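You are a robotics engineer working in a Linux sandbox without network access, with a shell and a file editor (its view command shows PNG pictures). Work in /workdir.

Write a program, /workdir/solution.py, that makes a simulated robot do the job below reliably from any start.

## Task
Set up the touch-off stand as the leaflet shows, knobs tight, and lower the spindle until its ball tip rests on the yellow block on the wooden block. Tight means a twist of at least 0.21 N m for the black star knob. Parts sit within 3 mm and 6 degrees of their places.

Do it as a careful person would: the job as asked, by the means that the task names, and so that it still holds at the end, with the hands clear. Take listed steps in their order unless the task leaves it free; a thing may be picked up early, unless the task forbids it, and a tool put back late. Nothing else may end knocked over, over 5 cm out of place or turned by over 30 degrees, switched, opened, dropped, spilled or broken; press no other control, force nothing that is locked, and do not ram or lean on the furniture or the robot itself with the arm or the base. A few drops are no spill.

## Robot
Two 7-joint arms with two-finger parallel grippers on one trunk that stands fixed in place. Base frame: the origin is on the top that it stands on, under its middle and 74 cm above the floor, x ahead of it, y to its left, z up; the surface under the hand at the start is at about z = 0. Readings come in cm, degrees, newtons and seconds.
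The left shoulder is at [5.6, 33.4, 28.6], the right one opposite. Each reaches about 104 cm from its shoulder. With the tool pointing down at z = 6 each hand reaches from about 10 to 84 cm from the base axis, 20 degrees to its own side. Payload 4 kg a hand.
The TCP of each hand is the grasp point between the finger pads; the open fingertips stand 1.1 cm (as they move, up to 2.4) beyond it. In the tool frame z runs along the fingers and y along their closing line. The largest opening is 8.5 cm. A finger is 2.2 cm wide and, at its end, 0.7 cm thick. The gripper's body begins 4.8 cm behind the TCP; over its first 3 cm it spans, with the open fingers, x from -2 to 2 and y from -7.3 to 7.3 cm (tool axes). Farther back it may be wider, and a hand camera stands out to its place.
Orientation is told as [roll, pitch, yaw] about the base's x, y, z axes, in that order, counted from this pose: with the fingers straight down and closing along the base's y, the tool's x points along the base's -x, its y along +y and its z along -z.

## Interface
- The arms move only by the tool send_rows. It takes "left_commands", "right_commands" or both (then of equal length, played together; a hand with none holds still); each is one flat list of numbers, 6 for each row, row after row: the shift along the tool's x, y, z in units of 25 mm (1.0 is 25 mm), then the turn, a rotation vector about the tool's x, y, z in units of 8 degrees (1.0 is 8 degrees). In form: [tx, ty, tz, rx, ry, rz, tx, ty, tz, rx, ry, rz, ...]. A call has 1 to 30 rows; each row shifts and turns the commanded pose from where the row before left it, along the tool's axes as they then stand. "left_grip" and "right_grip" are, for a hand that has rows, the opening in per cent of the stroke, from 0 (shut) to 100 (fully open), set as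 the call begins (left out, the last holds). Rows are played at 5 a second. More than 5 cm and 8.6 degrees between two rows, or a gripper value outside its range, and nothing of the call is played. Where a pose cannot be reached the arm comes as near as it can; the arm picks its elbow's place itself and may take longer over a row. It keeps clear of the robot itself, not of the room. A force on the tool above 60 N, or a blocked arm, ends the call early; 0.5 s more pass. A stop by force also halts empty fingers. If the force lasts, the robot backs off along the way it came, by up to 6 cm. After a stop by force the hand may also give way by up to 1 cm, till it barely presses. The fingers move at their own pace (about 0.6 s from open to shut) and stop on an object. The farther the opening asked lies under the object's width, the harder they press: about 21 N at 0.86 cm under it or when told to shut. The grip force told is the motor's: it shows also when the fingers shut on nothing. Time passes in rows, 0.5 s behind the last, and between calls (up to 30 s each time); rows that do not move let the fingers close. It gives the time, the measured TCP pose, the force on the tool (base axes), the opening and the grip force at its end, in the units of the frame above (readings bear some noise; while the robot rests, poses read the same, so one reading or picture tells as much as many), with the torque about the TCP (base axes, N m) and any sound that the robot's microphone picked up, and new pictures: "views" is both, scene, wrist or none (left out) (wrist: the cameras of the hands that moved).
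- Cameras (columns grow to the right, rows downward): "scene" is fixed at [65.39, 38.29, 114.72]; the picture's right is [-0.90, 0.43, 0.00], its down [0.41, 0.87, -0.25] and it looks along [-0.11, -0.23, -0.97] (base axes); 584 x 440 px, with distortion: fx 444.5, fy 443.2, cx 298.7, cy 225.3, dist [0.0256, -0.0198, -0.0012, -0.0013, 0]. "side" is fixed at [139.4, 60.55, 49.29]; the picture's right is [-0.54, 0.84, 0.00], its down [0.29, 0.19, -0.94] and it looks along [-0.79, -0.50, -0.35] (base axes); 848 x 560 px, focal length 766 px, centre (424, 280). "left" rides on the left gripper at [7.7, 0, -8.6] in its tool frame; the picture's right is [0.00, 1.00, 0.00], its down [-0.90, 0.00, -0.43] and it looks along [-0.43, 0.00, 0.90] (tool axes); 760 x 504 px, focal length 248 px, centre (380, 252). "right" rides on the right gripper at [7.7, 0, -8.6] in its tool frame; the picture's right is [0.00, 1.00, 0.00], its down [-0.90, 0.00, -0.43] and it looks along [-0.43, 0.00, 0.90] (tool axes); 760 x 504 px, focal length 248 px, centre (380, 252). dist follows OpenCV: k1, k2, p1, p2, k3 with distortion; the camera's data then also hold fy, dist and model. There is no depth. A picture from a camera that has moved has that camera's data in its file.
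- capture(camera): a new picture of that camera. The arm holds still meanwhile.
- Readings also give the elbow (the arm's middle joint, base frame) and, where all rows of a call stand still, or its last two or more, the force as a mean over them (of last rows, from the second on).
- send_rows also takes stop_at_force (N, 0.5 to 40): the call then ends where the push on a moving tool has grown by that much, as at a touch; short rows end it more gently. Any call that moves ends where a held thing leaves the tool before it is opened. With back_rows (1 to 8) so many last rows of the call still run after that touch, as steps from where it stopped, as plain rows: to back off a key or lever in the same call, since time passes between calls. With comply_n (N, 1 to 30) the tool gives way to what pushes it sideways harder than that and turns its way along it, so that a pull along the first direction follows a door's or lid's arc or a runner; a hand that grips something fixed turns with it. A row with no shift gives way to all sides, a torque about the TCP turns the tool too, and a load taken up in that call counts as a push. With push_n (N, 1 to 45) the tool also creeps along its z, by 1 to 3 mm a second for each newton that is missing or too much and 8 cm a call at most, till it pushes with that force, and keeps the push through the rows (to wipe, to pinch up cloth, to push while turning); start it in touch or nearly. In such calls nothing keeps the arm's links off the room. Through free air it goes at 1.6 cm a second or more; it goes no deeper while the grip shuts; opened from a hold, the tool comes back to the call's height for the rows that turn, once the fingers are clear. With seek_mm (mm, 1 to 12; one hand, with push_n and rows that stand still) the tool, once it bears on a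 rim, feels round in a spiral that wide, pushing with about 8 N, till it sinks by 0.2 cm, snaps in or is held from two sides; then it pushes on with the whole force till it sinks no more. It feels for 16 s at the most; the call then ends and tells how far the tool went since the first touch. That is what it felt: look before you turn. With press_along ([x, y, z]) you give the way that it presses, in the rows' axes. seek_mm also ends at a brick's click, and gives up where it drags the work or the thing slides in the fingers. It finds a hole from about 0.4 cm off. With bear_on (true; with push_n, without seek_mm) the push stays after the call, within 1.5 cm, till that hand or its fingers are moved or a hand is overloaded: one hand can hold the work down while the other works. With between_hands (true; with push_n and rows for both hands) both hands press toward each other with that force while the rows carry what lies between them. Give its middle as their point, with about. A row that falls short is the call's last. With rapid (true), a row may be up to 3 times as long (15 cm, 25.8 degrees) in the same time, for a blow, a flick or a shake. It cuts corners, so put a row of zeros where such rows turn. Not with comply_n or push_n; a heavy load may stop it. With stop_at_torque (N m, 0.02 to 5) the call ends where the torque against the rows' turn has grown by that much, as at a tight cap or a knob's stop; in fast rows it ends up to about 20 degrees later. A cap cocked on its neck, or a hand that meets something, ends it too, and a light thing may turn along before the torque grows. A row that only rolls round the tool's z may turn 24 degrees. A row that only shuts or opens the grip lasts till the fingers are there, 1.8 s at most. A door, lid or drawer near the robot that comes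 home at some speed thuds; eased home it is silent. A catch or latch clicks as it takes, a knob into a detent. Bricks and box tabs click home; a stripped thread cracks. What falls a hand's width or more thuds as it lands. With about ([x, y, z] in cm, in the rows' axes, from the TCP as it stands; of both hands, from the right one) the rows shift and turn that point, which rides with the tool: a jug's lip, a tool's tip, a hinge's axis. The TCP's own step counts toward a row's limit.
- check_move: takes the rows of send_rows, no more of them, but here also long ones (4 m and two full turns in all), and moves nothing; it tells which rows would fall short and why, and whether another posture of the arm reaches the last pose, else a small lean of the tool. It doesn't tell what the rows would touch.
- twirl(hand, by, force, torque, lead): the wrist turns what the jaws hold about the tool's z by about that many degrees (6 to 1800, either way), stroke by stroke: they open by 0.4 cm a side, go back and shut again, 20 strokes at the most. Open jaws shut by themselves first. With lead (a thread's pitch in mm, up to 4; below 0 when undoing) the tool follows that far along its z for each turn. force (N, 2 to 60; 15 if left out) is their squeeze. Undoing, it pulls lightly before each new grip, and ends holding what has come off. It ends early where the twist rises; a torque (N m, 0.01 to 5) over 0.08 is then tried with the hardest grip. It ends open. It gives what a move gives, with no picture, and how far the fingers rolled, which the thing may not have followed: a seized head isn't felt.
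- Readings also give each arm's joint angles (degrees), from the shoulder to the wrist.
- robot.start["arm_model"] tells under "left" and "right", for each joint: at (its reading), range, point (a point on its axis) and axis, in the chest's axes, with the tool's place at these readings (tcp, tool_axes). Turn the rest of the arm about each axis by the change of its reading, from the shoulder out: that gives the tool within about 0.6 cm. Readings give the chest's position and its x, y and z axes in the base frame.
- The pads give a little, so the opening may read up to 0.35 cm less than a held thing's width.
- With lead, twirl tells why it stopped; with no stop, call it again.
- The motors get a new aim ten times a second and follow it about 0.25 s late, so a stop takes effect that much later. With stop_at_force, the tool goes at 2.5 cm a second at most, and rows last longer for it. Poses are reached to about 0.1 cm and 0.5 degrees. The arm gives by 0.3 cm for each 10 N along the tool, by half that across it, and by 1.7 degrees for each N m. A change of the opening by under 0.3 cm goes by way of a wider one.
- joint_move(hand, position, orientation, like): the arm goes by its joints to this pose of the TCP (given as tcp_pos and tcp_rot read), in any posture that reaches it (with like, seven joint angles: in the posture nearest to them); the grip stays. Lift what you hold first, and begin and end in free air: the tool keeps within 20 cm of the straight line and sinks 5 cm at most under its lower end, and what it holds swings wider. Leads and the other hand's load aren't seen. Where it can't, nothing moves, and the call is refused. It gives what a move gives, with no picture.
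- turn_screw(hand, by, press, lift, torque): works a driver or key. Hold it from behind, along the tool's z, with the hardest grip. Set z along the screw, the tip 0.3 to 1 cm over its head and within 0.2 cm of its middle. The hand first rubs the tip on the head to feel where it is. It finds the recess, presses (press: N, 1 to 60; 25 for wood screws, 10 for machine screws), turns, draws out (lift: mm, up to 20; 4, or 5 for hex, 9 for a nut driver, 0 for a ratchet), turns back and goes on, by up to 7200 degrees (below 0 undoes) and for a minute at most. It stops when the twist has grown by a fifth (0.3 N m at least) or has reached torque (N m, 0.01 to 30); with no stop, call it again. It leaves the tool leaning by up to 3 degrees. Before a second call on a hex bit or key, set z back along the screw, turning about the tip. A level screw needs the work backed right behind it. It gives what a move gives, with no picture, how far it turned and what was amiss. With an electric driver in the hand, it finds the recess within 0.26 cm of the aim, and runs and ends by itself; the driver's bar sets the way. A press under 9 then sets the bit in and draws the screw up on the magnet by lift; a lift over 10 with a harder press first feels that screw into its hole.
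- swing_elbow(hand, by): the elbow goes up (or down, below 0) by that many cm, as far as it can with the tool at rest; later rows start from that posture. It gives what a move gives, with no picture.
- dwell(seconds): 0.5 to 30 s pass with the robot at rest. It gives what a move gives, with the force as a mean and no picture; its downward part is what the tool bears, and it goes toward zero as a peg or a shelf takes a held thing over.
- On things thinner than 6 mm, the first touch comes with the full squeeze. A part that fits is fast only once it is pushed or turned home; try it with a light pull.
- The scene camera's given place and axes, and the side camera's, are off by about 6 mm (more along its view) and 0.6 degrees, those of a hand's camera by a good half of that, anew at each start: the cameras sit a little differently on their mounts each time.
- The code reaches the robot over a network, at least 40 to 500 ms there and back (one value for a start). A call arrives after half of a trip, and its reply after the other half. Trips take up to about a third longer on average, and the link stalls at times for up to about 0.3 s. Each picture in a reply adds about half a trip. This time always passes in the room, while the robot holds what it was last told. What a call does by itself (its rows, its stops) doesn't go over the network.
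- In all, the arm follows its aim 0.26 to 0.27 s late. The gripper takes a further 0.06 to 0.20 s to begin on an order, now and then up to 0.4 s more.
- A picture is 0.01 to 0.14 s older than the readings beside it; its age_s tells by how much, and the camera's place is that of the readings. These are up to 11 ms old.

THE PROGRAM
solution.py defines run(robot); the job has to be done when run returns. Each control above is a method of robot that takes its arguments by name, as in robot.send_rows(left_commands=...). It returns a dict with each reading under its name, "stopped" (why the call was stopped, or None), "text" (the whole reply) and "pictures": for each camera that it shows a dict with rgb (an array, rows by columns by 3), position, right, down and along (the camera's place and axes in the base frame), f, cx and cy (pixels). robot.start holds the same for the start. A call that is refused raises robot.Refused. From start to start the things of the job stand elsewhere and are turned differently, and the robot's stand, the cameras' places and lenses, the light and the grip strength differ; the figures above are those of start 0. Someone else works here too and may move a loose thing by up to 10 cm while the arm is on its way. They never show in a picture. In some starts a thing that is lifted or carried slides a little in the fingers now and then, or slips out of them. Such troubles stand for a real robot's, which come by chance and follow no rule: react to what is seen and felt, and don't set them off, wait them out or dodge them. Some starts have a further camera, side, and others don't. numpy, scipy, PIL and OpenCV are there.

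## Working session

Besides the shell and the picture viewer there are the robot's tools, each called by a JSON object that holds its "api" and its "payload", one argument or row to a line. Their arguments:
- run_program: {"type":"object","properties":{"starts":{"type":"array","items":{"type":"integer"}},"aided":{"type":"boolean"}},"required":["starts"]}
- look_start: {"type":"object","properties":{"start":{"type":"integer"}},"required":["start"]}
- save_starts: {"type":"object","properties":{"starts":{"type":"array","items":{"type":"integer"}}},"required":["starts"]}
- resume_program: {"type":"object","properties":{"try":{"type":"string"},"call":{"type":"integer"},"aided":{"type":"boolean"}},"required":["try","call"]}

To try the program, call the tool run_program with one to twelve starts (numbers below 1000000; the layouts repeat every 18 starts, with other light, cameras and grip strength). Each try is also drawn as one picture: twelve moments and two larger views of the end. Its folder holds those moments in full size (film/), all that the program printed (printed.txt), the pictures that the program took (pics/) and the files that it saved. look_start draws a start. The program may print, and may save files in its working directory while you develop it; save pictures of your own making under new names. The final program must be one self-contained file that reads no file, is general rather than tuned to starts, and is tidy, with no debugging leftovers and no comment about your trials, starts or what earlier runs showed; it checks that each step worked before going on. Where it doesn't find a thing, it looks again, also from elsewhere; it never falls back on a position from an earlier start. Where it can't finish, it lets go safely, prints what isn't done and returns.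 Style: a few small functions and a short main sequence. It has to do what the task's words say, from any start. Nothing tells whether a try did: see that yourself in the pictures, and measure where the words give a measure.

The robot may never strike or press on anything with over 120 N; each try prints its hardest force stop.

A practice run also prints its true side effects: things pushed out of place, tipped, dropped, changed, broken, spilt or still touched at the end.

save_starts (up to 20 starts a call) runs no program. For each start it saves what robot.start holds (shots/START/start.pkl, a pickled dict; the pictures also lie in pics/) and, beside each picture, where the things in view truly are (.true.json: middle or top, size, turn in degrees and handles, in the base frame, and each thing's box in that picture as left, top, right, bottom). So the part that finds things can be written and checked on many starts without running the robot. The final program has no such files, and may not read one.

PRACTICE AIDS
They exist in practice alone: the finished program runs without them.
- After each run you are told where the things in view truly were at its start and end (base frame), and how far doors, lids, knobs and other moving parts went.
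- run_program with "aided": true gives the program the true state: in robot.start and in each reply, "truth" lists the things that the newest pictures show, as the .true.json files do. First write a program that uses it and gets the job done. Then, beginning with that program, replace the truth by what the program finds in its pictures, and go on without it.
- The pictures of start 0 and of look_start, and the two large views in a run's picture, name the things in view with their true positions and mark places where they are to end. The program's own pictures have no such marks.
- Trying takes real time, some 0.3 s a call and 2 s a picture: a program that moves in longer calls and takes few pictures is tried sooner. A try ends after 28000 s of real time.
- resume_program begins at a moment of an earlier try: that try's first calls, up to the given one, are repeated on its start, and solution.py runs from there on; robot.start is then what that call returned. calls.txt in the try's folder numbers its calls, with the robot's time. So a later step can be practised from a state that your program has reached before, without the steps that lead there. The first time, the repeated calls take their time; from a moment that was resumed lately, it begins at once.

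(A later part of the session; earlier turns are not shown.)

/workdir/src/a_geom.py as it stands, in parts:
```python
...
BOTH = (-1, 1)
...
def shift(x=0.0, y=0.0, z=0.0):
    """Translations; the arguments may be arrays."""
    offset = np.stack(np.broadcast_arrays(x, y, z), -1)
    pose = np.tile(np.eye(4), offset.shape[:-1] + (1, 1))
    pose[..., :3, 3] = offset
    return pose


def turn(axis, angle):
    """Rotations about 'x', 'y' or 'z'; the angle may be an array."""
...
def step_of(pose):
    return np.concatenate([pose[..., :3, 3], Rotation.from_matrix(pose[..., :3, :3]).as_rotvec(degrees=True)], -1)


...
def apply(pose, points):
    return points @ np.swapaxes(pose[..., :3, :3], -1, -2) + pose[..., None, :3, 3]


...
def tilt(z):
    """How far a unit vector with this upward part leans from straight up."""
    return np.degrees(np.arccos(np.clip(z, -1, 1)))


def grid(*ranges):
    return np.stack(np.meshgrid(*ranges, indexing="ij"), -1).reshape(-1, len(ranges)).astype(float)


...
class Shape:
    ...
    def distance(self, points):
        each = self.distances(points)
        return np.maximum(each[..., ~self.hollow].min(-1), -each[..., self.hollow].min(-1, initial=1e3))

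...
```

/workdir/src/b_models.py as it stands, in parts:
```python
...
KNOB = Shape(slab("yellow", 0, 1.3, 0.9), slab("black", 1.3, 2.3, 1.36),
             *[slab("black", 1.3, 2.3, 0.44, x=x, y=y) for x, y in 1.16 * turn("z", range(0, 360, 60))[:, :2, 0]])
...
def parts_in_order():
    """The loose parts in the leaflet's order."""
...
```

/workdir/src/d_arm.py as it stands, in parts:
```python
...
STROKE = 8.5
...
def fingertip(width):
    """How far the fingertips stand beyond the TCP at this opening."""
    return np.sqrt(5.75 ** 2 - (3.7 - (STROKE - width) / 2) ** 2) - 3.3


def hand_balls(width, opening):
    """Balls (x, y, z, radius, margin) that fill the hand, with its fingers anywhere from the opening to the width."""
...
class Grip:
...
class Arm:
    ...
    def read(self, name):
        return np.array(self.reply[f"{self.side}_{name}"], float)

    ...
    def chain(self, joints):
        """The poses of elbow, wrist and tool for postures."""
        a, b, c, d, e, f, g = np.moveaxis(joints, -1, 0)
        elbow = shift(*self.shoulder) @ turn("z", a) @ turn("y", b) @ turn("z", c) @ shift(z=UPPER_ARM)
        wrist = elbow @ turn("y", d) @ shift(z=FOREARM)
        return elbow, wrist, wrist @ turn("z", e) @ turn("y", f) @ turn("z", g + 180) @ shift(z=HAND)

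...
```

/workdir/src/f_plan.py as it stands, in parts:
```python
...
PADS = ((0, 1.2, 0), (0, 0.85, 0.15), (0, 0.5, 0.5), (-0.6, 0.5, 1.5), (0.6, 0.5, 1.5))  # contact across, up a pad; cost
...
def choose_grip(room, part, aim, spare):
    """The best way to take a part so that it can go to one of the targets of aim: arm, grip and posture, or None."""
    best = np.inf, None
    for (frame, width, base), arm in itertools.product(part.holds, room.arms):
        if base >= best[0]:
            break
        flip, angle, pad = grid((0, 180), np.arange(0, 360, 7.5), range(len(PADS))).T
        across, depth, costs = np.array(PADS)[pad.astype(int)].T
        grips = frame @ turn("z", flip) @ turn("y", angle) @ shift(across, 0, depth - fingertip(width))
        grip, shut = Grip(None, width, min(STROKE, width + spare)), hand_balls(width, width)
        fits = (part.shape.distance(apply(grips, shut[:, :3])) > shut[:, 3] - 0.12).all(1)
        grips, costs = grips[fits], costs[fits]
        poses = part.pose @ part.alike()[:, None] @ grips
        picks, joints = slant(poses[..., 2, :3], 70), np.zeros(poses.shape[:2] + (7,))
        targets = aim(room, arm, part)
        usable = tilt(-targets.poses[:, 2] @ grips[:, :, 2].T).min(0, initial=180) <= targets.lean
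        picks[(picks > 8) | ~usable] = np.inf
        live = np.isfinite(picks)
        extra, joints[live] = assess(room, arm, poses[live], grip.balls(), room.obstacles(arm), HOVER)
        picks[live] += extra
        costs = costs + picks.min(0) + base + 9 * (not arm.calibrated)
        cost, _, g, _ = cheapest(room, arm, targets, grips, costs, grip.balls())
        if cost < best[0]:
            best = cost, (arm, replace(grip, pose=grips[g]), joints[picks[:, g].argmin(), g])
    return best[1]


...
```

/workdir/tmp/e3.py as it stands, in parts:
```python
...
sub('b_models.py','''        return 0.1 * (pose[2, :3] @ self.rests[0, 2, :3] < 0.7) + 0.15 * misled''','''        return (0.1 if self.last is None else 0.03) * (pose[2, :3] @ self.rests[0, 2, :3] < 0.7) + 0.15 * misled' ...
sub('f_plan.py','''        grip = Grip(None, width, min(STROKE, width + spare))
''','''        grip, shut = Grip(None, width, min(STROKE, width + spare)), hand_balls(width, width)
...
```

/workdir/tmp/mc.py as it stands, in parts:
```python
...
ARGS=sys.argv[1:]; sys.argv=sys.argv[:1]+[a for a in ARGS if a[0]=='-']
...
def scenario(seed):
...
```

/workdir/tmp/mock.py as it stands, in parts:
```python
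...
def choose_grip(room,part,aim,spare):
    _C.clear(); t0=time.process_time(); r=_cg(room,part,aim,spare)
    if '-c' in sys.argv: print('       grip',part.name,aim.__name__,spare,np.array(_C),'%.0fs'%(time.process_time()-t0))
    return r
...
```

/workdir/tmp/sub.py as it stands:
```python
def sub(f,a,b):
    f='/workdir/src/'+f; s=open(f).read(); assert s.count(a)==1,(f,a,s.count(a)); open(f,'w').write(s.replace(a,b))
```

```bash
cd /workdir && cat src/h_work*; cat tmp/tail.py
```

```text
# ---------------------------------------------------------------- handling the parts

PITCH_MM, TWIST = 1.25, 0.3  # of the studs' thread; what the knobs are tightened to, in N m
NUDGES = (0, 0.14, -0.14)  # across the pads, for each go at a seat in one grip


def pick(room, arm, part, grip, posture):
    """Go over a part, look at it closely, and lift it."""
    roomy = room.clearance(carried(arm.chain(posture)[2], hand_balls(STROKE, STROKE)), room.obstacles(arm)).min() > 0.5
    hidden = room.hidden((arm.chain(posture)[2] @ arm.mount)[None, :3, 3], part.middle())[0] > 1
    view = look(room, room.arms, part.middle(), 14) if hidden else None
    travel(room, arm, posture)
    arm.fingers(STROKE if roomy else grip.opening)
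    if not study(room, part, view or room.view(arm.side)):
        raise Trouble(f"the {part.name} is not where it seemed to be")
    goal = part.nearest(part.pose, arm.pose @ inv(grip.pose)) @ grip.pose
    off = step_of(inv(arm.pose) @ shift(z=HOVER) @ goal)
    cost, _ = assess(room, arm, goal[None], grip.balls(0.1), room.obstacles(arm), HOVER)
    if norm(off[:3]) > 2.5 or norm(off[3:]) > 15 or cost[0] == np.inf:
        raise Trouble(f"the {part.name} needs another grip")
    with dip(arm, grip.opening):
        arm.fingers(grip.opening)
        if descend(arm, goal, [(HOVER, 1), (1.5, 0.5), (0.6, 0.25), (0, 0.15)], 8):
            raise Trouble(f"the hand met something over the {part.name}")
        arm.fingers(0)
        if abs(arm.opening - grip.width) > 0.45:
            raise Trouble(f"the fingers missed the {part.name}")
        arm.hold(part, grip, goal @ inv(grip.pose))


def gauge(room, arm):
    """Measure how the held part has slid between the pads: likeliest not at all, else down and about their line."""
    part, view = arm.part, room.view(arm.side, depth=20)
    pattern, pads = Pattern(part.shape, view, view.clear), arm.pose @ shift(z=fingertip(arm.grip.width) - 1)
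    axes = arm.pose @ turn("y", np.degrees(np.arctan2(arm.pose[2, 0], arm.pose[2, 2])))
    spins, whirl = (part.alike()[:4], 8) if part.shape is KNOB else ([UPRIGHT], 0.3)
    merit, spin = max(((refine(pattern, part.pose @ spin, np.r_[ASKEW[:5] / 50, whirl])[0], spin) for spin in spins), key=MERIT)
    found, trials = [(max(0.12, merit), part.pose)], [(0, 0, 0.3, 0.06), (0, 0.3, 0.3, 0.14)]
    if merit < FAINT:
        trials += [(angle, 0.5, 0.5, 0.14) for angle in range(-75, 76, 15)]
    for angle, aside, down, doubt in trials:
        guess, slack = pads @ turn("y", angle) @ inv(pads) @ part.pose @ spin, np.array([aside, 0.05, down, 0.3, 4, whirl])
        for start in (guess, pattern.settle(guess, 2 * slack, axes)[1]):
            merit, pose = refine(pattern, start, slack, axes)
            found.append((merit - doubt - 0.02 * (start is not guess), pose @ inv(spin)))
    arm.hold(part, arm.grip, max(found, key=MERIT)[1])


def carry(room, arm, targets, ease=0.15):
    """Carry the held part over the best of the targets. Returns that one, or None if none is in reach."""
    for _ in range(3):
        _, index, _, posture = cheapest(room, arm, targets, arm.grip.pose[None], 0, arm.grip.balls(ease))
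        if index is None:
            return None
        travel(room, arm, posture)
        gauge(room, arm)
        tool = targets.poses[index] @ arm.grip.pose
        cost, _ = assess(room, arm, tool[None], arm.grip.balls(ease), room.obstacles(arm), targets.rise)
        if cost[0] + slant(tool[2, :3], targets.lean + 5) < np.inf:
            return targets.poses[index]


def lower(arm, goal, entry):
    """Lower the held part to a pose and a little beyond. Returns whether it came to bear on something."""
    return descend(arm, goal @ arm.grip.pose, [(entry + 2, 0.8), (entry + 0.9, 0.3), (entry + 0.4, 0.15), (-0.9, 0.25)], 6)


def lay_down(room, arm):
    """Lay the held part on a clear spot of the table or, with none in reach, put it down where the hand is."""
    part = arm.part
    for ease in (0.15, 0.7):
        if (goal := carry(room, arm, free_places(room, arm, part), ease)) is not None:
            break
    else:
        goal = shift(z=-apply(part.pose, part.shape.points)[:, 2].min()) @ part.pose
    with dip(arm, arm.grip.opening):
        if lower(arm, goal, 0.5) and part.pose[2, 3] > goal[2, 3] + 1:
            part.missed.append(part.middle(goal))
            raise Trouble(f"something lies under the {part.name}")
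        arm.part = None


def tighten(arm):
    """Screw down the knob between the fingers; one that binds early is undone again."""
    turns = 0
    while turns < 8:
        stopped = arm.call("twirl", hand=arm.side, by=1080, lead=PITCH_MM, torque=TWIST, force=20)
        turns += arm.reply["fingers rolled"] / 360
        if stopped and turns > 4 and "torque asked for" in arm.reply["stopped"]:
            return
        if stopped:
            arm.call("twirl", hand=arm.side, by=-min(1800, 360 * turns + 90), lead=-PITCH_MM, force=20)
            break
    raise Trouble("the knob did not screw down")


def insert(room, arm, goal):
    """Lower the held part into its seat, feel that it is home, and let go."""
    def height():
        return part.pose[2, 3] - goal[2, 3]

    part = arm.part
    goal = shift(*NUDGES[part.jams] * np.cross(arm.pose[:3, 1], [0, 0, 1])) @ goal
    if part.shape is KNOB:
        goal = shift(*(part.middle(goal) - part.middle())) @ part.pose
    with dip(arm, arm.grip.opening):
        bears = lower(arm, goal, part.entry)
        if height() > part.play:
            gauge(room, arm)
        if part.play < height() < part.entry + 0.3 and part.shape in (WOOD, YELLOW, BRIDGE):
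            arm.rows(np.zeros((3, 6)), push_n=8, seek_mm=4, press_along=(-arm.pose[2, :3]).tolist())
        if not bears or height() > part.play:
            part.jams += 1
            raise Trouble(f"the {part.name} did not come home")
        arm.part = None
        if part.shape is KNOB:
            tighten(arm)


def shows_seated(room, part, view):
    """Whether a view shows the part in its seat."""
    goal = room.stand.pose @ part.seat
    pattern = Pattern(part.shape, view, room.mask(view, part, apply(goal, part.shape.points)[:, 2].max()))
    merit, pose = refine(pattern, goal, ASKEW / 3)
    return merit > FAINT and norm(part.middle(pose) - part.middle(goal)) < 0.3 and tilt(pose[2, 2]) < 4


def confirm(room, arm, part):
    """See that the part just let go is in its seat, with more looks if need be. A knob has shown it by coming tight."""
    part.pose = room.stand.pose @ part.seat
    part.seated = (part.shape is KNOB or shows_seated(room, part, room.view(arm.side))
                   or any(shows_seated(room, part, look(room, [arm], part.middle(), 14)) for _ in range(2)))
    if not part.seated:
        study(room, part, room.view(arm.side))
        raise Trouble(f"the {part.name} is not in its seat")


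def drag(room, bridge):
    """Draw the bridge nearer to an arm, with the shut fingertips in its hole."""
    arm = min(room.arms, key=lambda arm: norm(arm.shoulder - bridge.middle()))
    if not study(room, bridge, look(room, [arm], bridge.middle(), 14)):
        raise Trouble("the bridge is not where it seemed to be")
    balls, solids = hand_balls(0, 0), room.obstacles(arm, bridge)
    lean, across = grid(range(-50, 51, 5), (-0.5, 0, 0.5)).T
    tools = shift(across, 0, 0.4 + 1.15 * abs(np.sin(np.radians(lean)))) @ turn("y", lean) @ DOWN @ shift(z=-fingertip(0))
    targets = Targets(None, shift(*bridge.middle()[:2]) @ turn("z", range(0, 360, 15)), np.zeros(24))
    cost, t, g, posture = cheapest(room, arm, targets, tools, 0, balls)
    if cost == np.inf:
        raise Trouble("the bridge is out of reach")
    start, upright = targets.poses[t] @ tools[[g, len(tools) // 2]]
    pulls = grid(range(-24, 25, 2), range(-24, 25, 2), [0])
    ways = shift(*np.moveaxis(np.linspace(0, pulls, 12), -1, 0))
    gaps = room.clearance(carried(ways @ shift(z=1.5) @ bridge.pose, bridge.shape.balls()), solids).min((0, 2))
    costs = (norm((bridge.middle() + pulls - arm.shoulder)[:, :2], axis=1) - 64).clip(0) + norm(pulls, axis=1) / 4
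    costs += np.where(gaps > 0, 0, np.inf) + assess(room, arm, ways[-1] @ upright, balls, solids, HOVER)[0]
    travel(room, arm, posture)
    with dip(arm, 0):
        arm.fingers(0)
        if descend(arm, start, [(HOVER, 1), (2, 0.5), (0, 0.25)], 6):
            raise Trouble("the fingers missed the bridge's hole")
        arm.slide(ways[-1, costs.argmin()] @ upright, 0.6, stop_at_force=15)
        arm.slide(shift(*-unit(pulls[costs.argmin()])) @ arm.pose, 0.3)
        bridge.pose = shift(*(arm.pose - upright)[:2, 3]) @ bridge.pose


def fetch(room, part, aims):
    """Pick a part up for the first of the aims that some grip allows. Returns whether there is such a grip."""
    for aim, spare in itertools.product(aims, (1.8, 0.9)):
        if plan := choose_grip(room, part, aim, spare):
            arm, grip, posture = plan
            pick(room, arm, part, grip, posture)
            return True
    return False


def make_reachable(room, part):
    """For a part that no grip suits: look closer, then draw it nearer or take a neighbour away."""
    if part.shape is BRIDGE and min(norm((arm.shoulder - part.middle())[:2]) for arm in room.arms) > 68:
        drag(room, part)
    elif study(room, part, look(room, room.arms, part.middle(), 14)) and not fetch(room, part, (seat, free_places)):
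        points = apply(part.pose, part.shape.points)
        gaps = {other: other.shape.distance(apply(inv(other.pose), points)).min() for other in room.loose(part)}
        if not any(fetch(room, other, [free_places]) for other in sorted(gaps, key=gaps.get) if gaps[other] < 6):
            raise Trouble(f"no grip suits the {part.name} as it lies")


def advance(room, part):
    """Take the next step toward seating a part."""
    arm = next((arm for arm in room.arms if arm.part), None)
    on_plate = [other for other in room.loose(part)
                if (abs(apply(inv(room.stand.pose) @ other.pose, other.shape.points))[:, :2] < [13, 5.5]).all(1).any()]
    if arm:
        goal = carry(room, arm, seat(room, arm, part, 5)) if arm.part is part and part.jams < len(NUDGES) else None
        if goal is None:
            arm.part.jams = 0
            lay_down(room, arm)
        else:
            insert(room, arm, goal)
            confirm(room, arm, part)
    elif part.pose is None:
        search(room, part)
    elif not (any(fetch(room, other, [free_places]) for other in on_plate) or fetch(room, part, (seat, free_places))):
        make_reachable(room, part)


# ---------------------------------------------------------------- the job


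def attempt(step, *arguments, tries=3):
    """Repeat a step until it works. Returns its result, or None."""
    for _ in range(tries):
        try:
            return step(*arguments)
        except Trouble as trouble:
            print(trouble)


def take_stock(room):
    """Find the stand, measure it with both hands' cameras and find the parts. Returns whether that worked."""
    views = attempt(find_stand, room, room.robot.start["pictures"], tries=1) or attempt(find_stand, room, {})
    if views:
        arms = sorted(room.arms, key=lambda arm: -norm(arm.shoulder - room.stand.middle()))
        close = [view for arm in arms for view in attempt(calibrate, room, arm, tries=2) or []]
        if close:
            measure_leaflet(room, close)
            find(room, room.parts, close + views)
    return any(arm.calibrated for arm in room.arms)


def install(room, part):
    for _ in range(40):
        attempt(advance, room, part, tries=1)
        if part.seated or part.searches > 1:
            break
    return part.seated


def withdraw(room):
    """Lay down whatever is still held and take both hands clear."""
    for arm in room.arms:
        if arm.part:
            attempt(lay_down, room, arm)
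    for arm in room.arms:
        attempt(park, room, arm)


def run(robot):
    room = Room(robot)
    if take_stock(room):
        all(install(room, part) for part in room.parts)
    withdraw(room)
    undone = [part.name for part in room.parts if not part.seated]
    print("Not in place: " + ", ".join(undone) if undone else "The stand is set up and the spindle rests on the block.")


# ================= development tail
import pickle as _pickle, time as _time, traceback as _tb
np.set_printoptions(precision=2, suppress=True, linewidth=200)
_LOG = []
class _Rec:
    def __init__(s, robot):
        s.r, s.start, s.Refused, s.clock, s.t0, s.truth = robot, robot.start, robot.Refused, 0, _time.time(), robot.start.get("truth")
        _LOG.append(("start", {}, s.strip(robot.start)))
    def strip(s, r):
        return {**r, "pictures": {c: {k: v for k, v in p.items() if k != "rgb"} for c, p in r.get("pictures", {}).items()}}
    def __getattr__(s, name):
        def f(**k):
            if len(_LOG) > 520 or s.clock > 1700: raise RuntimeError('development cap')
            try: r = getattr(s.r, name)(**k)
            except s.Refused as e:
                _LOG.append((name, k, str(e))); print("      REFUSED", len(_LOG) - 1, name, e); raise
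            _LOG.append((name, k, s.strip(r))); s.clock = r.get("clock", s.clock); s.truth = r.get("truth") or s.truth
            h = k.get("hand") or ("left" if "left_commands" in k else "right")
            odd = [l for l in r.get("text", "").split("\n") if "sound" in l or "heard" in l]
            if name == "twirl": print("      twirl", len(_LOG) - 1, r.get("fingers rolled"), r.get("strokes"), r["stopped"], r[h + "_tcp_pos"], r[h + "_joint angles"], odd)
            elif r.get("stopped") or odd: print("      stop", len(_LOG) - 1, name, r.get("stopped", "")and r["stopped"][:70], r.get(h + "_tcp_pos"), r.get(h + "_contact_force"), r.get(h + "_moment"), odd)
            if name == "joint_move" and not r["stopped"]:
                d = abs(np.array(r[h + "_joint angles"]) - k["like"]).max()
                if d > 8: print("      posture differs", len(_LOG) - 1, np.round(k["like"]), r[h + "_joint angles"])
            return r
        return f
_R = [None]
def _say(*a): print(f"  [{len(_LOG) - 1} t{_R[0].clock:.0f}/{_time.time() - _R[0].t0:.0f}]", *a, flush=True)
def _true(part):
    key = {"wooden block": "wood", "yellow block": "yellow"}.get(part.name, part.name.split()[-1])
    ts = [t for t in _R[0].truth or [] if key in t["name"]]
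    if not ts or part.pose is None: return ""
    t = min(ts, key=lambda t: norm(part.middle() - t["centre"]))
    return f"err {part.middle() - t['centre']} true tilt {t['tilt']}"
def _wrap(name, after):
    f = globals()[name]
    def g(*a, **k):
        pre = a[1].grip.pose if name == "gauge" else None
        r = f(*a, **k); after(r, *a, **({"pre": pre} if name == "gauge" else {})); return r
    globals()[name] = g
_M = []
_wrap("refine", lambda r, *a: _M.append(r))
def _top(n): return " ".join(f"{m:.2f}" for m, _ in _M[-n:])
_wrap("calibrate", lambda r, room, arm: _say("calibrated", arm.side, step_of(room.stand.pose).round(3).tolist(), step_of(arm.mount)))
_wrap("take_stock", lambda r, room: _say("stock", room.table.tolist(), [(p.name[:4], None if p.pose is None else p.middle().round(1).tolist()) for p in room.parts + [room.leaflet]]) or [_say("   ", p.name, _true(p)) for p in room.parts])
_wrap("recognise", lambda r, room, part, view, thorough: thorough and _say("recognise", part.name, f"merit {r[0]:.2f} shown {r[2]:.2f} moved", part.middle(r[1]) - part.middle(), f"tilt {tilt(r[1][2, 2]):.0f}"))
_wrap("study", lambda r, room, part, view: _say("study", part.name, r, _true(part)))
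_wrap("measure_leaflet", lambda r, room, views: _say("leaflet", apply(room.leaflet.pose, np.array([[0, 0, 0.]]))[0] + 2.18 * unit(room.leaflet.pose[:3, 1] * [1, 1, 0]), np.degrees(np.arctan2(*room.leaflet.pose[1::-1, 0])).round(1), [(t["centre"], t["yaw"]) for t in _R[0].start.get("truth") or [] if "leaflet" in t["name"]]))
_P = []
def _probe(r, arm):
    _P.append(1)
    if len(_P) != 1 or not _R[0].start.get("truth"): return
    out = []; q = arm.joints[6]; m0 = arm.read("moment")[2]; arm.fingers(0); way = -1 if q > 165 else 1
    for i in range(9):
        out.append((round(arm.joints[6] - q, 1), round(arm.read("moment")[2] - m0, 2)))
        if abs(out[-1][1]) > 0.34 or way < 0: break
        arm.rows(np.array([[0, 0, 0, 0, 0, 1.5], [0] * 6, [0] * 6, [0] * 6]))
    _say("probe", arm.opening, np.array(out).tolist()); arm.fingers(4.5)
_wrap("tighten", _probe)
_wrap("pick", lambda r, room, arm, part, grip, q: _say("picked", part.name, arm.side, f"tilt {tilt(-arm.pose[2, 2]):.0f} width {arm.opening} off", step_of(inv(grip.pose) @ arm.grip.pose)))
_wrap("gauge", lambda r, room, arm, pre: _say("gauge", _top(5), "slid", apply(inv(arm.grip.pose), arm.part.shape.middle[None])[0] - apply(inv(pre), arm.part.shape.middle[None])[0], f"ry {step_of(inv(arm.grip.pose) @ pre)[4]:.1f}", _true(arm.part)))
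_wrap("lower", lambda r, arm, goal, entry: _say("lowered", f"{r:.2f} off", step_of(inv(goal) @ arm.part.pose), f"tool tilt {tilt(-arm.pose[2, 2]):.0f}"))
_wrap("shows_seated", lambda r, room, part, view: _say("seated?", part.name, r, _top(1), step_of(inv(room.stand.pose @ part.seat) @ _M[-1][1]), _true(part)))
for _n in ("lay_down", "drag", "search", "make_reachable"): _wrap(_n, lambda r, *a, _n=_n: _say(_n, "done"))
_run = run
def run(robot):
    _R[0] = _Rec(robot); _say("begin", _time.strftime("%H:%M:%S"), list(robot.start["pictures"]))
    try: _run(_R[0])
    except Exception: _tb.print_exc(); print(_tb.format_exc())
    finally: _say("end", _time.strftime("%H:%M:%S")); _pickle.dump(_LOG, open("log.pkl", "wb"))
```

```bash
cd /workdir && cat tmp/mock.py; echo ------; cat tmp/mc.py; echo -----; cat tmp/dev.py; cat tmp/sub.py
```

```text
exec(open('/workdir/tmp/dev.py').read())
import copy
VERBOSE='-v' in sys.argv
class Mock:
    class Refused(Exception): pass
    def __init__(s,i):
        s.start=start(i); s.world=true_room(Still(i),i); s.clock=0; s.hops=0; s.pics=0; s.turns=0; s.gap=9
        s.q={a.side:a.joints for a in s.world.arms}; s.T={a.side:a.pose for a in s.world.arms}; s.w={'left':8.5,'right':8.5}; s.held={}
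        s.A={a.side:a for a in s.world.arms}
    def reply(s,stopped=None,**k):
        r=dict(stopped=stopped,**k)
        for h,a in s.A.items():
            r[h+'_tcp_pos']=s.T[h][:3,3]; r[h+'_joint angles']=s.q[h]*a.signs; r[h+'_grip_width']=s.w[h]
            with warnings.catch_warnings(action='ignore'): r[h+'_tcp_rot']=Rotation.from_matrix((s.T[h]@DOWN)[:3,:3]).as_euler('xyz',degrees=True)
        return r
    def place(s,h,T):
        s.T[h]=T
        if h in s.held: p,rel=s.held[h]; p.pose=T@rel
    def joint_move(s,hand,position,orientation,like):
        q=np.array(like)*s.A[hand].signs; dt=abs(q-s.q[hand]).max()/20+.9; s.clock+=dt; s.hops+=1
        s.q[hand]=q; s.place(hand,s.A[hand].chain(q)[2])
        if VERBOSE: print('      hop',hand,q.round().astype(int),s.T[hand][:3,3].round(),'%.0fs'%dt)
        return s.reply()
    def twirl(s,hand,by,**k):
        s.held.pop(hand,None); s.w[hand]=4.4; s.turns+=1; s.clock+=88
        return s.reply(None if s.turns%2 else 'the torque asked for',**{'fingers rolled':by})
    def send_rows(s,stop_at_force=None,**k):
        h='left' if 'left_commands' in k else 'right'; rows=np.reshape(k[h+'_commands'],(-1,6))*[2.5,2.5,2.5,8,8,8]
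        assert len(rows)<=30 and norm(rows[:,:3],axis=1).max()<5 and norm(rows[:,3:],axis=1).max()<8.6
        s.clock+=.7+max(len(rows)*.2,norm(rows[:,:3],axis=1).sum()/2.5*bool(stop_at_force))
        if h+'_grip' in k:
            s.w_before=s.w[h]; s.w[h]=k[h+"_grip"]*.085
            if s.w[h]>0: s.held.pop(h,None)
            elif s.w_before>0:
                for p in s.world.parts:
                    if norm(p.middle()-s.T[h][:3,3])>12: continue
                    rel=inv(p.pose)@s.T[h]
                    for w in np.arange(s.w_before,1,-.05):
                        hit=[p.shape.distance(apply(rel,grid(np.linspace(-1.05,1.05,9),[k*w/2],fingertip(w)-np.arange(0.03,3.7,.2)))).min()<0 for k in BOTH]
                        if any(hit): s.w[h]=w; s.held[h]=p,inv(rel); break
        if not rows.any(): return s.reply()
        for row in rows:
            T=s.T[h]@motion(row); qs=s.A[h].postures(T); ok=~np.isnan(qs).any(1)
            if not ok.any(): print('      SHORT',h,T[:3,3],s.q[h]); return s.reply()
            s.q[h]=qs[ok][abs(qs[ok]-s.q[h]).max(1).argmin()]; down=T[2,3]<s.T[h][2,3]; s.place(h,T)
            if h in s.held and down:
                p=s.held[h][0]; S=s.world.stand.pose@p.seat; low=apply(p.pose,p.shape.points)[:,2].min()
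                floor=S[2,3]+p.fall if norm((p.pose-S)[:2,3])<.3 and p.pose[2,2]>.99 else 0
                if low<floor: s.place(h,shift(z=floor-low)@T); return s.reply('force')
            b=s.world.parts[2]
            if s.w[h]==0:
                tip=(T@shift(z=fingertip(0)))[:3,3]; d=tip[:2]-b.middle()[:2]
                if tip[2]<1.7 and 1<norm(d)<2.2: b.pose=shift(*(d-unit(d)))@b.pose
        return s.reply()
def view(room,camera,picture=None,depth=0): room.robot.pics+=picture is None
Room.view=view
def study(room,part,view):
    t=room.robot.world.parts[room.parts.index(part)]; near=norm(t.middle()-part.middle())<3; part.pose=t.pose.copy(); return near
def find(room,things,views,least=0):
    for p,t in zip(room.parts,room.robot.world.parts):
        if p.pose is None: p.pose=t.pose.copy()
def gauge(room,arm): room.robot.pics+=1
def shows_seated(room,part,view):
    t=room.robot.world.parts[room.parts.index(part)]; return norm((t.pose-room.stand.pose@part.seat)[:3,3])<1
def find_stand(room,pictures):
    w=room.robot.world; room.stand.pose,room.leaflet.pose,room.table,room.wall=w.stand.pose,w.leaflet.pose,w.table,w.wall; return [None]*3
def measure_leaflet(*a): pass
def calibrate(room,arm):
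    x, y, _ = room.stand.pose[:3, 3] - arm.shoulder
    yaws = np.degrees(np.arctan2(y, x)) + 180 - np.copysign(90, arm.joints[6]) * np.array([1, 0, -1])
    points = apply(room.stand.pose, grid((-9, 0, 9), [0], [0]))
    views = [look(room, [arm], point, 22, (yaw - 10, yaw, yaw + 10)) for point, yaw in zip(points, yaws)]
    arm.calibrated=True; return views
def traced(name):
    f=globals()[name]
    def g(room,*a):
        if name=='pick': T=a[0].chain(a[3])[2]; print(f"    pick {a[1].name} {a[0].side} tilt {tilt(-T[2,2]):.0f} t={room.robot.clock:.0f}")
        elif name=='insert': print(f"    insert tilt {tilt(-a[0].pose[2,2]):.0f}",a[0].joints.round().astype(int))
        else: print('   ',name)
        r=f(room,*a)
        if name=='drag': print('     ->',a[0].middle())
        return r
    globals()[name]=g
for n in ('lay_down','drag','make_reachable','search')+('pick','insert')*(VERBOSE or '-p' in sys.argv): traced(n)
_ch=cheapest; _cg=choose_grip; _C=[]
def cheapest(*a): r=_ch(*a); _C.append(r[0]); return r
def choose_grip(room,part,aim,spare):
    _C.clear(); t0=time.process_time(); r=_cg(room,part,aim,spare)
    if '-c' in sys.argv: print('       grip',part.name,aim.__name__,spare,np.array(_C),'%.0fs'%(time.process_time()-t0))
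    return r
if __name__=='__main__':
  for i in [int(a) for a in sys.argv[1:] if a[0]!='-']:
    m=Mock(i); t0=time.process_time(); print('start',i); run(m); print(f'  clock {m.clock:.0f} hops {m.hops} pics {m.pics} cpu {time.process_time()-t0:.0f}',flush=True)
------
import sys
ARGS=sys.argv[1:]; sys.argv=sys.argv[:1]+[a for a in ARGS if a[0]=='-']
src=open('/workdir/tmp/mock.py').read(); exec(src[:src.index("if __name__")])
import io,contextlib
def scenario(seed):
    R=np.random.default_rng(seed); i=int(R.integers(18)); k=int(R.choice([0,1,1,2,3,3,4,4,5,5,5,6,6])); m=Mock(i); w=m.world; room=true_room(m,i)
    for r in (w,room):
        for p in r.parts[:k]: p.pose=r.stand.pose@p.seat; p.seated=True
    p=w.parts[k]; rest=int(R.integers(len(p.rests))); home=p.middle()[:2]
    while True:
        f=R.random(); xy=home+(w.stand.pose[:2,3]-home)*f+R.normal(0,8,2)
        if not ((xy>w.table[0,:2]+3)&(xy<w.table[1,:2]-3)).all(): continue
        loc=apply(inv(w.stand.pose),np.r_[xy,0][None])[0]; z=1.4*(abs(loc[:2])<[13.5,6]).all()
        P=shift(*xy,z)@turn('z',R.random()*360)@p.rests[rest]; pts=apply(shift(z=.02)@P,np.vstack([p.shape.points,p.shape.balls()[:,:3]]))
        if all(sh.distance(apply(inv(T),pts)).min()>0 for sh,T in w.solids(p)+w.wall+[a.solids(a.joints)[0] for a in w.arms]): break
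    p.pose=P; room.parts[k].pose=P.copy(); room.parts[k].last=p.middle()
    for a in room.arms: a.calibrated=True
    return m,room,room.parts[k],f'{seed}: layout {i} {p.name} rest {rest} at {xy.round()} stand-rel {loc[:2].round(1)}'
def install(room,part):
    fails=0
    for n in range(30):
        try: advance(room,part); fails=0
        except Trouble as t:
            print(t); fails+=1
            if fails>1: break
        if part.seated: break
    return n+1
if __name__=='__main__':
  N=[int(a) for a in ARGS if a[0]!='-']
  for seed in (range(*N) if '-r' in ARGS else N):
    m,room,part,text=scenario(seed); t0=time.process_time(); out=io.StringIO()
    with contextlib.redirect_stdout(sys.stdout if '-r' not in ARGS else out): n=install(room,part)
    print('ok  ' if part.seated else 'FAIL',text,'steps',n,f'cpu {time.process_time()-t0:.0f}','' if part.seated else out.getvalue().split('\n')[-2:-1],flush=True)
-----
import pickle,json,glob,sys,time
for f in sorted(glob.glob('/workdir/src/[a-z]_*.py')): exec(compile(open(f).read(),f,'exec'))
np.set_printoptions(precision=2,suppress=True,linewidth=170)
SHAPES={'wood':WOOD,'yellow':YELLOW,'bridge':BRIDGE,'bushing':BUSHING,'knob':KNOB,'spindle':SPINDLE,'leaflet':LEAFLET}
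def key(t):
    for k in SHAPES:
        if k in t['name']: return k
def true_pose(t):
    k=key(t); sh=SHAPES[k]
    if k=='leaflet': return shift(*t['centre'][:2])@turn('z',t['yaw'])@shift(y=-2.18,z=13.47)@turn('x',60)
    if k=='spindle': return shift(*t['centre'])@turn('z',t['yaw']-90)@turn('y',t['tilt'])@shift(z=-6.4)
    return shift(*t['centre'])@turn('z',t['yaw'])@turn('x',t['tilt'])@shift(z=-t['size'][2]/2)
def truth(i):
    d={}
    for f in glob.glob(f'/workdir/shots/{i}/pics/*.true.json'):
        for t in json.load(open(f))['things']: d[(t['name'],tuple(t['centre']))]=t
    return [d[k] for k in sorted(d)]
def start(i): return pickle.load(open(f'/workdir/shots/{i}/start.pkl','rb'))
STARTS=list(range(36))+[44,62]
def draw(im,v,sh,T,col=(0,255,0),k=1):
    E=sh.edges((inv(T)@v.pose)[:3,3])
    for p in v.project(apply(T,E[:,:3])): cv2.circle(im,tuple(((p+.5)*k).astype(int)),0 if k<3 else 1,col,-1)

STANDS={0:(50,9.6,180),17:(40,9.5,180),3:(60,-9.53,0),5:(50,-9.55,0),9:(25.4,5,-90),11:(25.4,-14.6,-90),13:(25.4,10,-90),14:(25.5,-4.8,-90)}
for a,bs in {0:(1,2,7,10,12),3:(4,6,8,16),9:(15,)}.items():
    for b in bs: STANDS[b]=STANDS[a]
def stand_pose(i):
    x,y,a=STANDS[i%18]; return shift(x,y)@turn('z',a)
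class Still:
    def __init__(s,i): s.start=start(i)

def table_of(i):
    x,y,a=STANDS[i%18]
    return np.array([[-7,y-70,0],[78,y+70,0.]]) if a==-90 else np.array([[-12,-42.5,0],[120,42.5,0.]])
def true_room(robot,i):
    room=Room(robot); room.stand.pose=stand_pose(i); room.table=table_of(i); T=truth(i); k=0
    for p in room.parts+[room.leaflet]:
        tt=[t for t in T if SHAPES[key(t)] is p.shape]; t=tt[k if p.shape is KNOB else 0]; k+=p.shape is KNOB
        p.pose=true_pose(t)
        if p.shape is SPINDLE and i%18 in (0,1,14): p.pose=p.pose@shift(z=6.4)@turn('x',180)@shift(z=-6.4)
    behind=np.round(room.stand.pose[:3,1])
    room.wall=[(Shape(slab("any",0,200,10,200,1)),turn('z',np.degrees(np.arctan2(behind[1],behind[0])))@shift((room.table@behind).max()+10.5))]
    return room

class Log:
    def __init__(s,name):
        s.dir=sorted(glob.glob(f'/workdir/runs/{name}*'))[0]; s.L=pickle.load(open(s.dir+'/log.pkl','rb')); s.i=int(s.dir.split('start')[-1])
        s.n=np.cumsum([not isinstance(r,str) for _,_,r in s.L])-1
    def reply(s,k):
        r=dict(s.L[k][2]); r['pictures']={c:{**p,'rgb':cv2.imread(s.file(k,c))[...,::-1]} for c,p in r['pictures'].items()}; return r
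    def file(s,k,c):
        if not hasattr(s,'files'):
            ks=[j for j,l in enumerate(s.L) if j and not isinstance(l[2],str) and l[2]['pictures']]
            fs=sorted((f for f in glob.glob(s.dir+'/pics/*.png') if '/000_' not in f),key=lambda f:int(f.split('/')[-1].split('_')[0])); s.files=dict(zip(ks,fs))
        return s.files[k] if k else f'{s.dir}/pics/000_{c}.png'
    def readings(s,k):
        while isinstance(s.L[k][2],str) or 'left_tcp_pos' not in s.L[k][2]: k-=1
        return s.L[k][2]
    def room(s):
        s.start=s.reply(0); return true_room(s,s.i)
    def view(s,room,k):
        for a in room.arms: a.reply=s.readings(k)
        (c,p),=s.reply(k)['pictures'].items(); return room.view(c,p)
    def caps(s): return [(k,l[1]['camera']) for k,l in enumerate(s.L) if l[0]=='capture']
def montage(ims,n,f='/workdir/tmp/a.png'):
    ims=list(ims)
    while len(ims)%n: ims.append(ims[0]*0)
    cv2.imwrite(f,np.vstack([np.hstack(ims[i:i+n]) for i in range(0,len(ims),n)])[...,::-1])
def overlay(v,items,box=None,k=1,mask=None):
    im=v.rgb.clip(0,255); im=(im*(.6+.4*(v.clear if mask is None else mask)[...,None])).astype(np.uint8); im=cv2.resize(im,None,fx=k,fy=k,interpolation=cv2.INTER_CUBIC)
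    for (sh,T),col in zip(items,[(0,255,0),(255,0,0),(0,255,255)]*5): draw(im,v,sh,T,col,k)
    return im if box is None else im[box[1]*k:box[3]*k,box[0]*k:box[2]*k]
def calibrated(name,skip=0):
    g=Log(name); room=g.room(); caps=g.caps()[skip:]
    for grp in (caps[:3],caps[3:6]):
        arm=room.arms[grp[0][1]=='right']; room.stand.pose,ch=fit_mount(stand_pose(g.i),[g.view(room,k) for k,_ in grp]); arm.mount=arm.mount@ch; arm.calibrated=True
        print(name,arm.side,step_of(room.stand.pose)[[0,1,5]],step_of(ch))
    return g,room
def held_truth(g,k,arm,part):
    tt=[t for t in g.L[k][2]['truth'] if key(t) and SHAPES[key(t)] is part.shape]
    return min(tt,key=lambda t:norm(t['centre']-arm.pose[:3,3]))
def sub(f,a,b):
    f='/workdir/src/'+f; s=open(f).read(); assert s.count(a)==1,(f,a,s.count(a)); open(f,'w').write(s.replace(a,b))
```

View /workdir/start0/pics/000_scene.png

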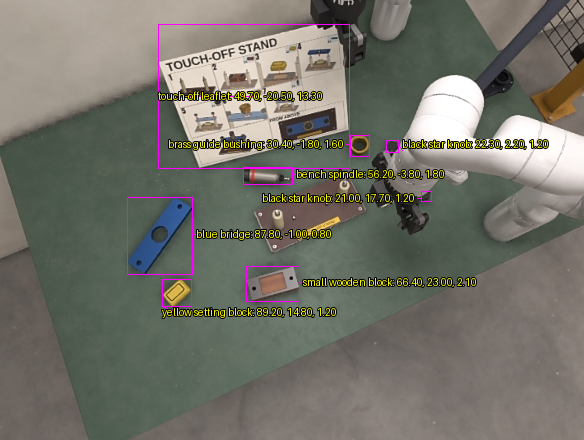

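```bash
cd /workdir && export OMP_NUM_THREADS=1 OPENBLAS_NUM_THREADS=1 && cat > tmp/t43.py <<'E'
exec(open('/workdir/tmp/dev.py').read())
for part in parts_in_order():
  if part.name=='second knob': continue
  for frame,width,base in part.holds:
    flip, angle, pad = grid((0,), np.arange(0, 360, 7.5), range(len(PADS))).T
    across, depth, costs = np.array(PADS)[pad.astype(int)].T
    grips = frame @ turn("z", flip) @ turn("y", angle) @ shift(across, 0, depth - fingertip(width))
    shut=hand_balls(width,width)
    old=(part.shape.distance(apply(grips, shut[:, :3])) > shut[:, 3] - 0.12).all(1)
    pads=grid(np.linspace(-1.1,1.1,9),np.multiply(BOTH,width/2+.2),fingertip(width)-np.arange(0,3.7,.25))
    for spin in ([0,15,30,45] if part.shape is KNOB else [0]):
      new=part.shape.distance(apply(turn('z',spin)@grips,pads)).min(1)>0
      print(part.name,width,spin,'old',old.sum(),'new',new.sum(),'both',(old&new).sum())
      if (old&new).sum()<200:
        for p in range(len(PADS)): print('     pad',p,''.join('#' if a and b else 'o' if a else 'n' if b else '.' for a,b in zip(old[pad==p],new[pad==p])))
E
python3 tmp/t43.py
```

```text
wooden block 5.4 0 old 210 new 240 both 210
wooden block 5.4 0 old 200 new 240 both 200
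wooden block 4.1 0 old 214 new 240 both 214
yellow block 4 0 old 240 new 240 both 240
yellow block 6 0 old 240 new 240 both 240
bridge 5.36 0 old 171 new 240 both 171
     pad 0 ########nnnnnnn#################nnnnnnn#########
     pad 1 ########nnnnnnn#################nnnnnnn#########
     pad 2 ########nnnnnnn#################nnnnnnn#########
     pad 3 ########nnnnnn##################nnnnnnn#########
     pad 4 ########nnnnnnn##################nnnnnnn########
bridge 5.36 0 old 169 new 240 both 169
     pad 0 ########nnnnnnnnnnn###############nnnnn#########
     pad 1 ########nnnnnnn#nnn###############nnnnn#########
     pad 2 ########nnnnnnn#nn################nnnnn#########
     pad 3 ########nnnnnnn#nn################nnnnn#########
     pad 4 ########nnnnnnn####################nnnnn########
first knob 3.1 0 old 240 new 240 both 240
first knob 3.1 15 old 240 new 240 both 240
first knob 3.1 30 old 240 new 240 both 240
first knob 3.1 45 old 240 new 240 both 240
first knob 1.8 0 old 54 new 42 both 42
     pad 0 ................................................
     pad 1 #o.............................................o
     pad 2 ####oo.....................................oo###
     pad 3 ###o............................oo##############
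     pad 4 ###############oo............................o##
first knob 1.8 15 old 54 new 42 both 42
     pad 0 ................................................
     pad 1 #o.............................................o
     pad 2 ####oo.....................................oo###
     pad 3 ###o............................oo##############
     pad 4 ###############oo............................o##
first knob 1.8 30 old 54 new 46 both 46
     pad 0 ................................................
     pad 1 #o.............................................o
     pad 2 ####oo.....................................oo###
     pad 3 ####............................o###############
     pad 4 ################o............................###
first knob 1.8 45 old 54 new 42 both 42
     pad 0 ................................................
     pad 1 #o.............................................o
     pad 2 ####oo.....................................oo###
     pad 3 ###o............................oo##############
     pad 4 ###############oo............................o##
first knob 3.3 0 old 240 new 240 both 240
first knob 3.3 15 old 240 new 240 both 240
first knob 3.3 30 old 240 new 240 both 240
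first knob 3.3 45 old 240 new 240 both 240
bushing 5.05 0 old 240 new 240 both 240
bushing 4.26 0 old 139 new 117 both 117
     pad 0 ##oo....oo#####oo...............oo#####oo....oo#
     pad 1 ###############oo...............oo##############
     pad 2 ###############o.................o##############
     pad 3 ######o.......................o#################
     pad 4 ##################o.......................o#####
spindle 3.6 0 old 218 new 240 both 218
spindle 3.6 0 old 204 new 240 both 204
spindle 3.6 0 old 226 new 240 both 226
```

```bash
cd /workdir && export OMP_NUM_THREADS=1 OPENBLAS_NUM_THREADS=1 && python3 - <<'E'
exec(open('tmp/sub.py').read())
sub('f_plan.py','''        grip, shut = Grip(None, width, min(STROKE, width + spare)), hand_balls(width, width)
        fits = (part.shape.distance(apply(grips, shut[:, :3])) > shut[:, 3] - 0.12).all(1)
        grips, costs = grips[fits], costs[fits]
''','''        pads = grid(np.linspace(-1.1, 1.1, 9), np.multiply(BOTH, width / 2 + 0.3), fingertip(width) - np.arange(0, 3.7, 0.25))
        shuts = part.shape.distance(apply(grips, pads)).min(1) > 0.12
        grip, grips, costs = Grip(None, width, min(STROKE, width + spare)), grips[shuts], costs[shuts]
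''')
E
(python3 tmp/mc.py -p 1 16 24 35 135 > tmp/mc0.txt 2>&1 &  python3 tmp/mc.py -p 22 15 107 114 > tmp/mc1.txt 2>&1; wait); cat tmp/mc0.txt tmp/mc1.txt
```

```text
    pick second knob right tilt 8 t=0
    lay_down
    pick second knob right tilt 60 t=39
    lay_down
    pick second knob right tilt 45 t=76
    lay_down
    pick second knob right tilt 0 t=115
    insert tilt 0 [ 20  59   0  20   0 101 -55]
ok   1: layout 8 second knob rest 3 at [70.  2.] stand-rel [ 9.9 11.8] steps 8 cpu 37 
    pick second knob right tilt 60 t=0
    lay_down
    pick second knob right tilt 45 t=43
    lay_down
    pick second knob right tilt 0 t=83
    insert tilt 0 [ 56   9   0 107   0  64 -94]
ok   16: layout 9 second knob rest 3 at [42. -6.] stand-rel [10.7 16.2] steps 6 cpu 31 
    pick first knob right tilt 60 t=0
    lay_down
    pick first knob right tilt 45 t=44
    lay_down
    pick first knob right tilt 0 t=83
    insert tilt 0 [ 27  30   0  77   0  73 -18]
ok   24: layout 6 first knob rest 3 at [ 60. -18.] stand-rel [-0. -8.] steps 6 cpu 28 
    pick first knob left tilt 60 t=0
    lay_down
    pick first knob left tilt 38 t=42
    lay_down
    pick first knob left tilt 0 t=82
    insert tilt 0 [-24  39   0  60   0  81  21]
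ok   35: layout 1 first knob rest 3 at [54. 21.] stand-rel [ -3.7 -11.2] steps 6 cpu 86 
    pick second knob right tilt 60 t=0
    lay_down
    pick second knob right tilt 38 t=45
    lay_down
    pick second knob right tilt 0 t=84
    insert tilt 0 [ 20  59   0  20   0 101 -40]
ok   135: layout 8 second knob rest 3 at [ 73. -23.] stand-rel [ 13.  -13.7] steps 6 cpu 23 
    pick first knob right tilt 8 t=0
the fingers missed the first knob
    pick first knob right tilt 8 t=23
the fingers missed the first knob
FAIL 22: layout 13 first knob rest 2 at [11.  5.] stand-rel [  5.  -14.5] steps 2 cpu 12 []
    pick spindle left tilt 10 t=0
    lay_down
    pick bushing right tilt 60 t=41
    lay_down
    pick bushing left tilt 42 t=89
    insert tilt 38 [-47  34   0  86  37  33 121]
ok   15: layout 16 bushing rest 2 at [ 68. -24.] stand-rel [  8.  -14.9] steps 6 cpu 16 
    pick bushing left tilt 52 t=0
    lay_down
    pick bushing left tilt 49 t=46
    insert tilt 38 [ -50   19    0  111   52   45 -101]
ok   107: layout 1 bushing rest 2 at [46. -6.] stand-rel [ 4.4 15.5] steps 4 cpu 58 
    pick bushing left tilt 60 t=0
    lay_down
    pick bushing left tilt 43 t=42
    insert tilt 38 [-27  11   0 124 -14   8  16]
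ok   114: layout 2 bushing rest 2 at [50. 26.] stand-rel [ -0.1 -16.6] steps 4 cpu 12 
```

```bash
cd /workdir && export OMP_NUM_THREADS=1 OPENBLAS_NUM_THREADS=1 && cat > tmp/t44.py <<'E'
import sys
s=open('/workdir/tmp/mc.py').read(); exec(s[:s.index("if __name__=='__main__':\n  N")])
seed=int(ARGS[0]); m,room,part,text=scenario(seed); print(text)
for aim in (seat,free_places):
  for spare in (1.8,.9):
    p=choose_grip(room,part,aim,spare)
    if p: print(aim.__name__,spare,p[0].side,p[1].width,p[1].opening,step_of(p[1].pose),tilt(-p[0].chain(p[2])[2][2,2])); 
    else: print(aim.__name__,spare,None)
E
python3 tmp/t44.py 22 -c; python3 tmp/mc.py -p -c 32 113 2>&1 | head -70
```

```text
22: layout 13 first knob rest 2 at [11.  5.] stand-rel [  5.  -14.5]
       grip first knob seat 1.8 [inf inf inf inf inf inf] 1s
seat 1.8 None
       grip first knob seat 0.9 [inf inf inf inf inf inf] 1s
seat 0.9 None
       grip first knob free_places 1.8 [17.72 16.67   inf   inf] 6s
free_places 1.8 right 3.1 4.9 [   1.77   -0.      2.69 -135.33    0.    118.68] 7.500000000000012
       grip first knob free_places 0.9 [inf inf inf inf inf inf] 12s
free_places 0.9 None
       grip yellow block seat 1.8 [inf inf inf inf] 0s
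       grip yellow block seat 0.9 [inf inf inf inf] 0s
       grip yellow block free_places 1.8 [31.95 32.47 21.32 20.27] 2s
    pick yellow block right tilt 30 t=0
    lay_down
       grip yellow block seat 1.8 [  inf   inf 17.97 18.5 ] 0s
    pick yellow block left tilt 52 t=45
the left arm finds no way
       grip yellow block seat 1.8 [  inf   inf 18.53 18.5 ] 0s
    pick yellow block right tilt 52 t=50
the right arm finds no way
FAIL 32: layout 15 yellow block rest 3 at [21. 27.] stand-rel [-21.8  -4.6] steps 4 cpu 34 []
       grip wooden block seat 1.8 [inf inf inf inf inf inf] 1s
       grip wooden block seat 0.9 [inf inf inf inf inf inf] 0s
       grip wooden block free_places 1.8 [inf inf inf inf inf inf] 2s
       grip wooden block free_places 0.9 [inf inf inf inf inf inf] 2s
    make_reachable
       grip wooden block seat 1.8 [inf inf inf inf inf inf] 1s
       grip wooden block seat 0.9 [inf inf inf inf inf inf] 1s
       grip wooden block free_places 1.8 [inf inf inf inf inf inf] 2s
       grip wooden block free_places 0.9 [inf inf inf inf inf inf] 2s
       grip bridge free_places 1.8 [inf inf inf inf] 1s
       grip bridge free_places 0.9 [inf inf inf inf] 1s
no grip suits the wooden block as it lies
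       grip wooden block seat 1.8 [inf inf inf inf inf inf] 0s
       grip wooden block seat 0.9 [inf inf inf inf inf inf] 1s
       grip wooden block free_places 1.8 [inf inf inf inf inf inf] 2s
       grip wooden block free_places 0.9 [inf inf inf inf inf inf] 2s
    make_reachable
       grip wooden block seat 1.8 [inf inf inf inf inf inf] 0s
       grip wooden block seat 0.9 [inf inf inf inf inf inf] 0s
       grip wooden block free_places 1.8 [inf inf inf inf inf inf] 2s
       grip wooden block free_places 0.9 [inf inf inf inf inf inf] 2s
       grip bridge free_places 1.8 [inf inf inf inf] 1s
       grip bridge free_places 0.9 [inf inf inf inf] 1s
no grip suits the wooden block as it lies
FAIL 113: layout 5 wooden block rest 3 at [ 19. -13.] stand-rel [-31.3  -3.9] steps 2 cpu 26 []
```

```bash
cd /workdir && export OMP_NUM_THREADS=1 OPENBLAS_NUM_THREADS=1 && timeout 300 python3 tmp/mc.py -p -c 130 2>&1 | head -40
```

```text
       grip first knob seat 1.8 [inf inf inf inf inf inf] 1s
       grip first knob seat 0.9 [inf inf inf inf inf inf] 1s
       grip first knob free_places 1.8 [6.88 5.53  inf  inf] 8s
    pick first knob right tilt 13 t=0
    lay_down
       grip first knob seat 1.8 [inf inf inf inf inf inf] 1s
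       grip first knob seat 0.9 [inf inf inf inf inf inf] 1s
       grip first knob free_places 1.8 [2.35 1.2 ] 8s
    pick first knob right tilt 0 t=44
    lay_down
       grip first knob seat 1.8 [inf inf inf inf inf inf] 1s
       grip first knob seat 0.9 [inf inf inf inf inf inf] 1s
       grip first knob free_places 1.8 [2.58 0.73] 8s
    pick first knob right tilt 0 t=77
    lay_down
       grip first knob seat 1.8 [inf inf inf inf inf inf] 1s
       grip first knob seat 0.9 [inf inf inf inf inf inf] 1s
       grip first knob free_places 1.8 [2.58 0.73] 8s
    pick first knob right tilt 0 t=106
    lay_down
       grip first knob seat 1.8 [inf inf inf inf inf inf] 1s
       grip first knob seat 0.9 [inf inf inf inf inf inf] 1s
       grip first knob free_places 1.8 [2.58 0.73] 8s
    pick first knob right tilt 0 t=135
    lay_down
       grip first knob seat 1.8 [inf inf inf inf inf inf] 1s
       grip first knob seat 0.9 [inf inf inf inf inf inf] 1s
       grip first knob free_places 1.8 [2.58 0.73] 8s
    pick first knob right tilt 0 t=164
    lay_down
       grip first knob seat 1.8 [inf inf inf inf inf inf] 1s
       grip first knob seat 0.9 [inf inf inf inf inf inf] 1s
       grip first knob free_places 1.8 [2.58 0.73] 8s
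    pick first knob right tilt 0 t=193
    lay_down
       grip first knob seat 1.8 [inf inf inf inf inf inf] 1s
       grip first knob seat 0.9 [inf inf inf inf inf inf] 1s
       grip first knob free_places 1.8 [2.58 0.73] 8s
    pick first knob right tilt 0 t=222
    lay_down
```

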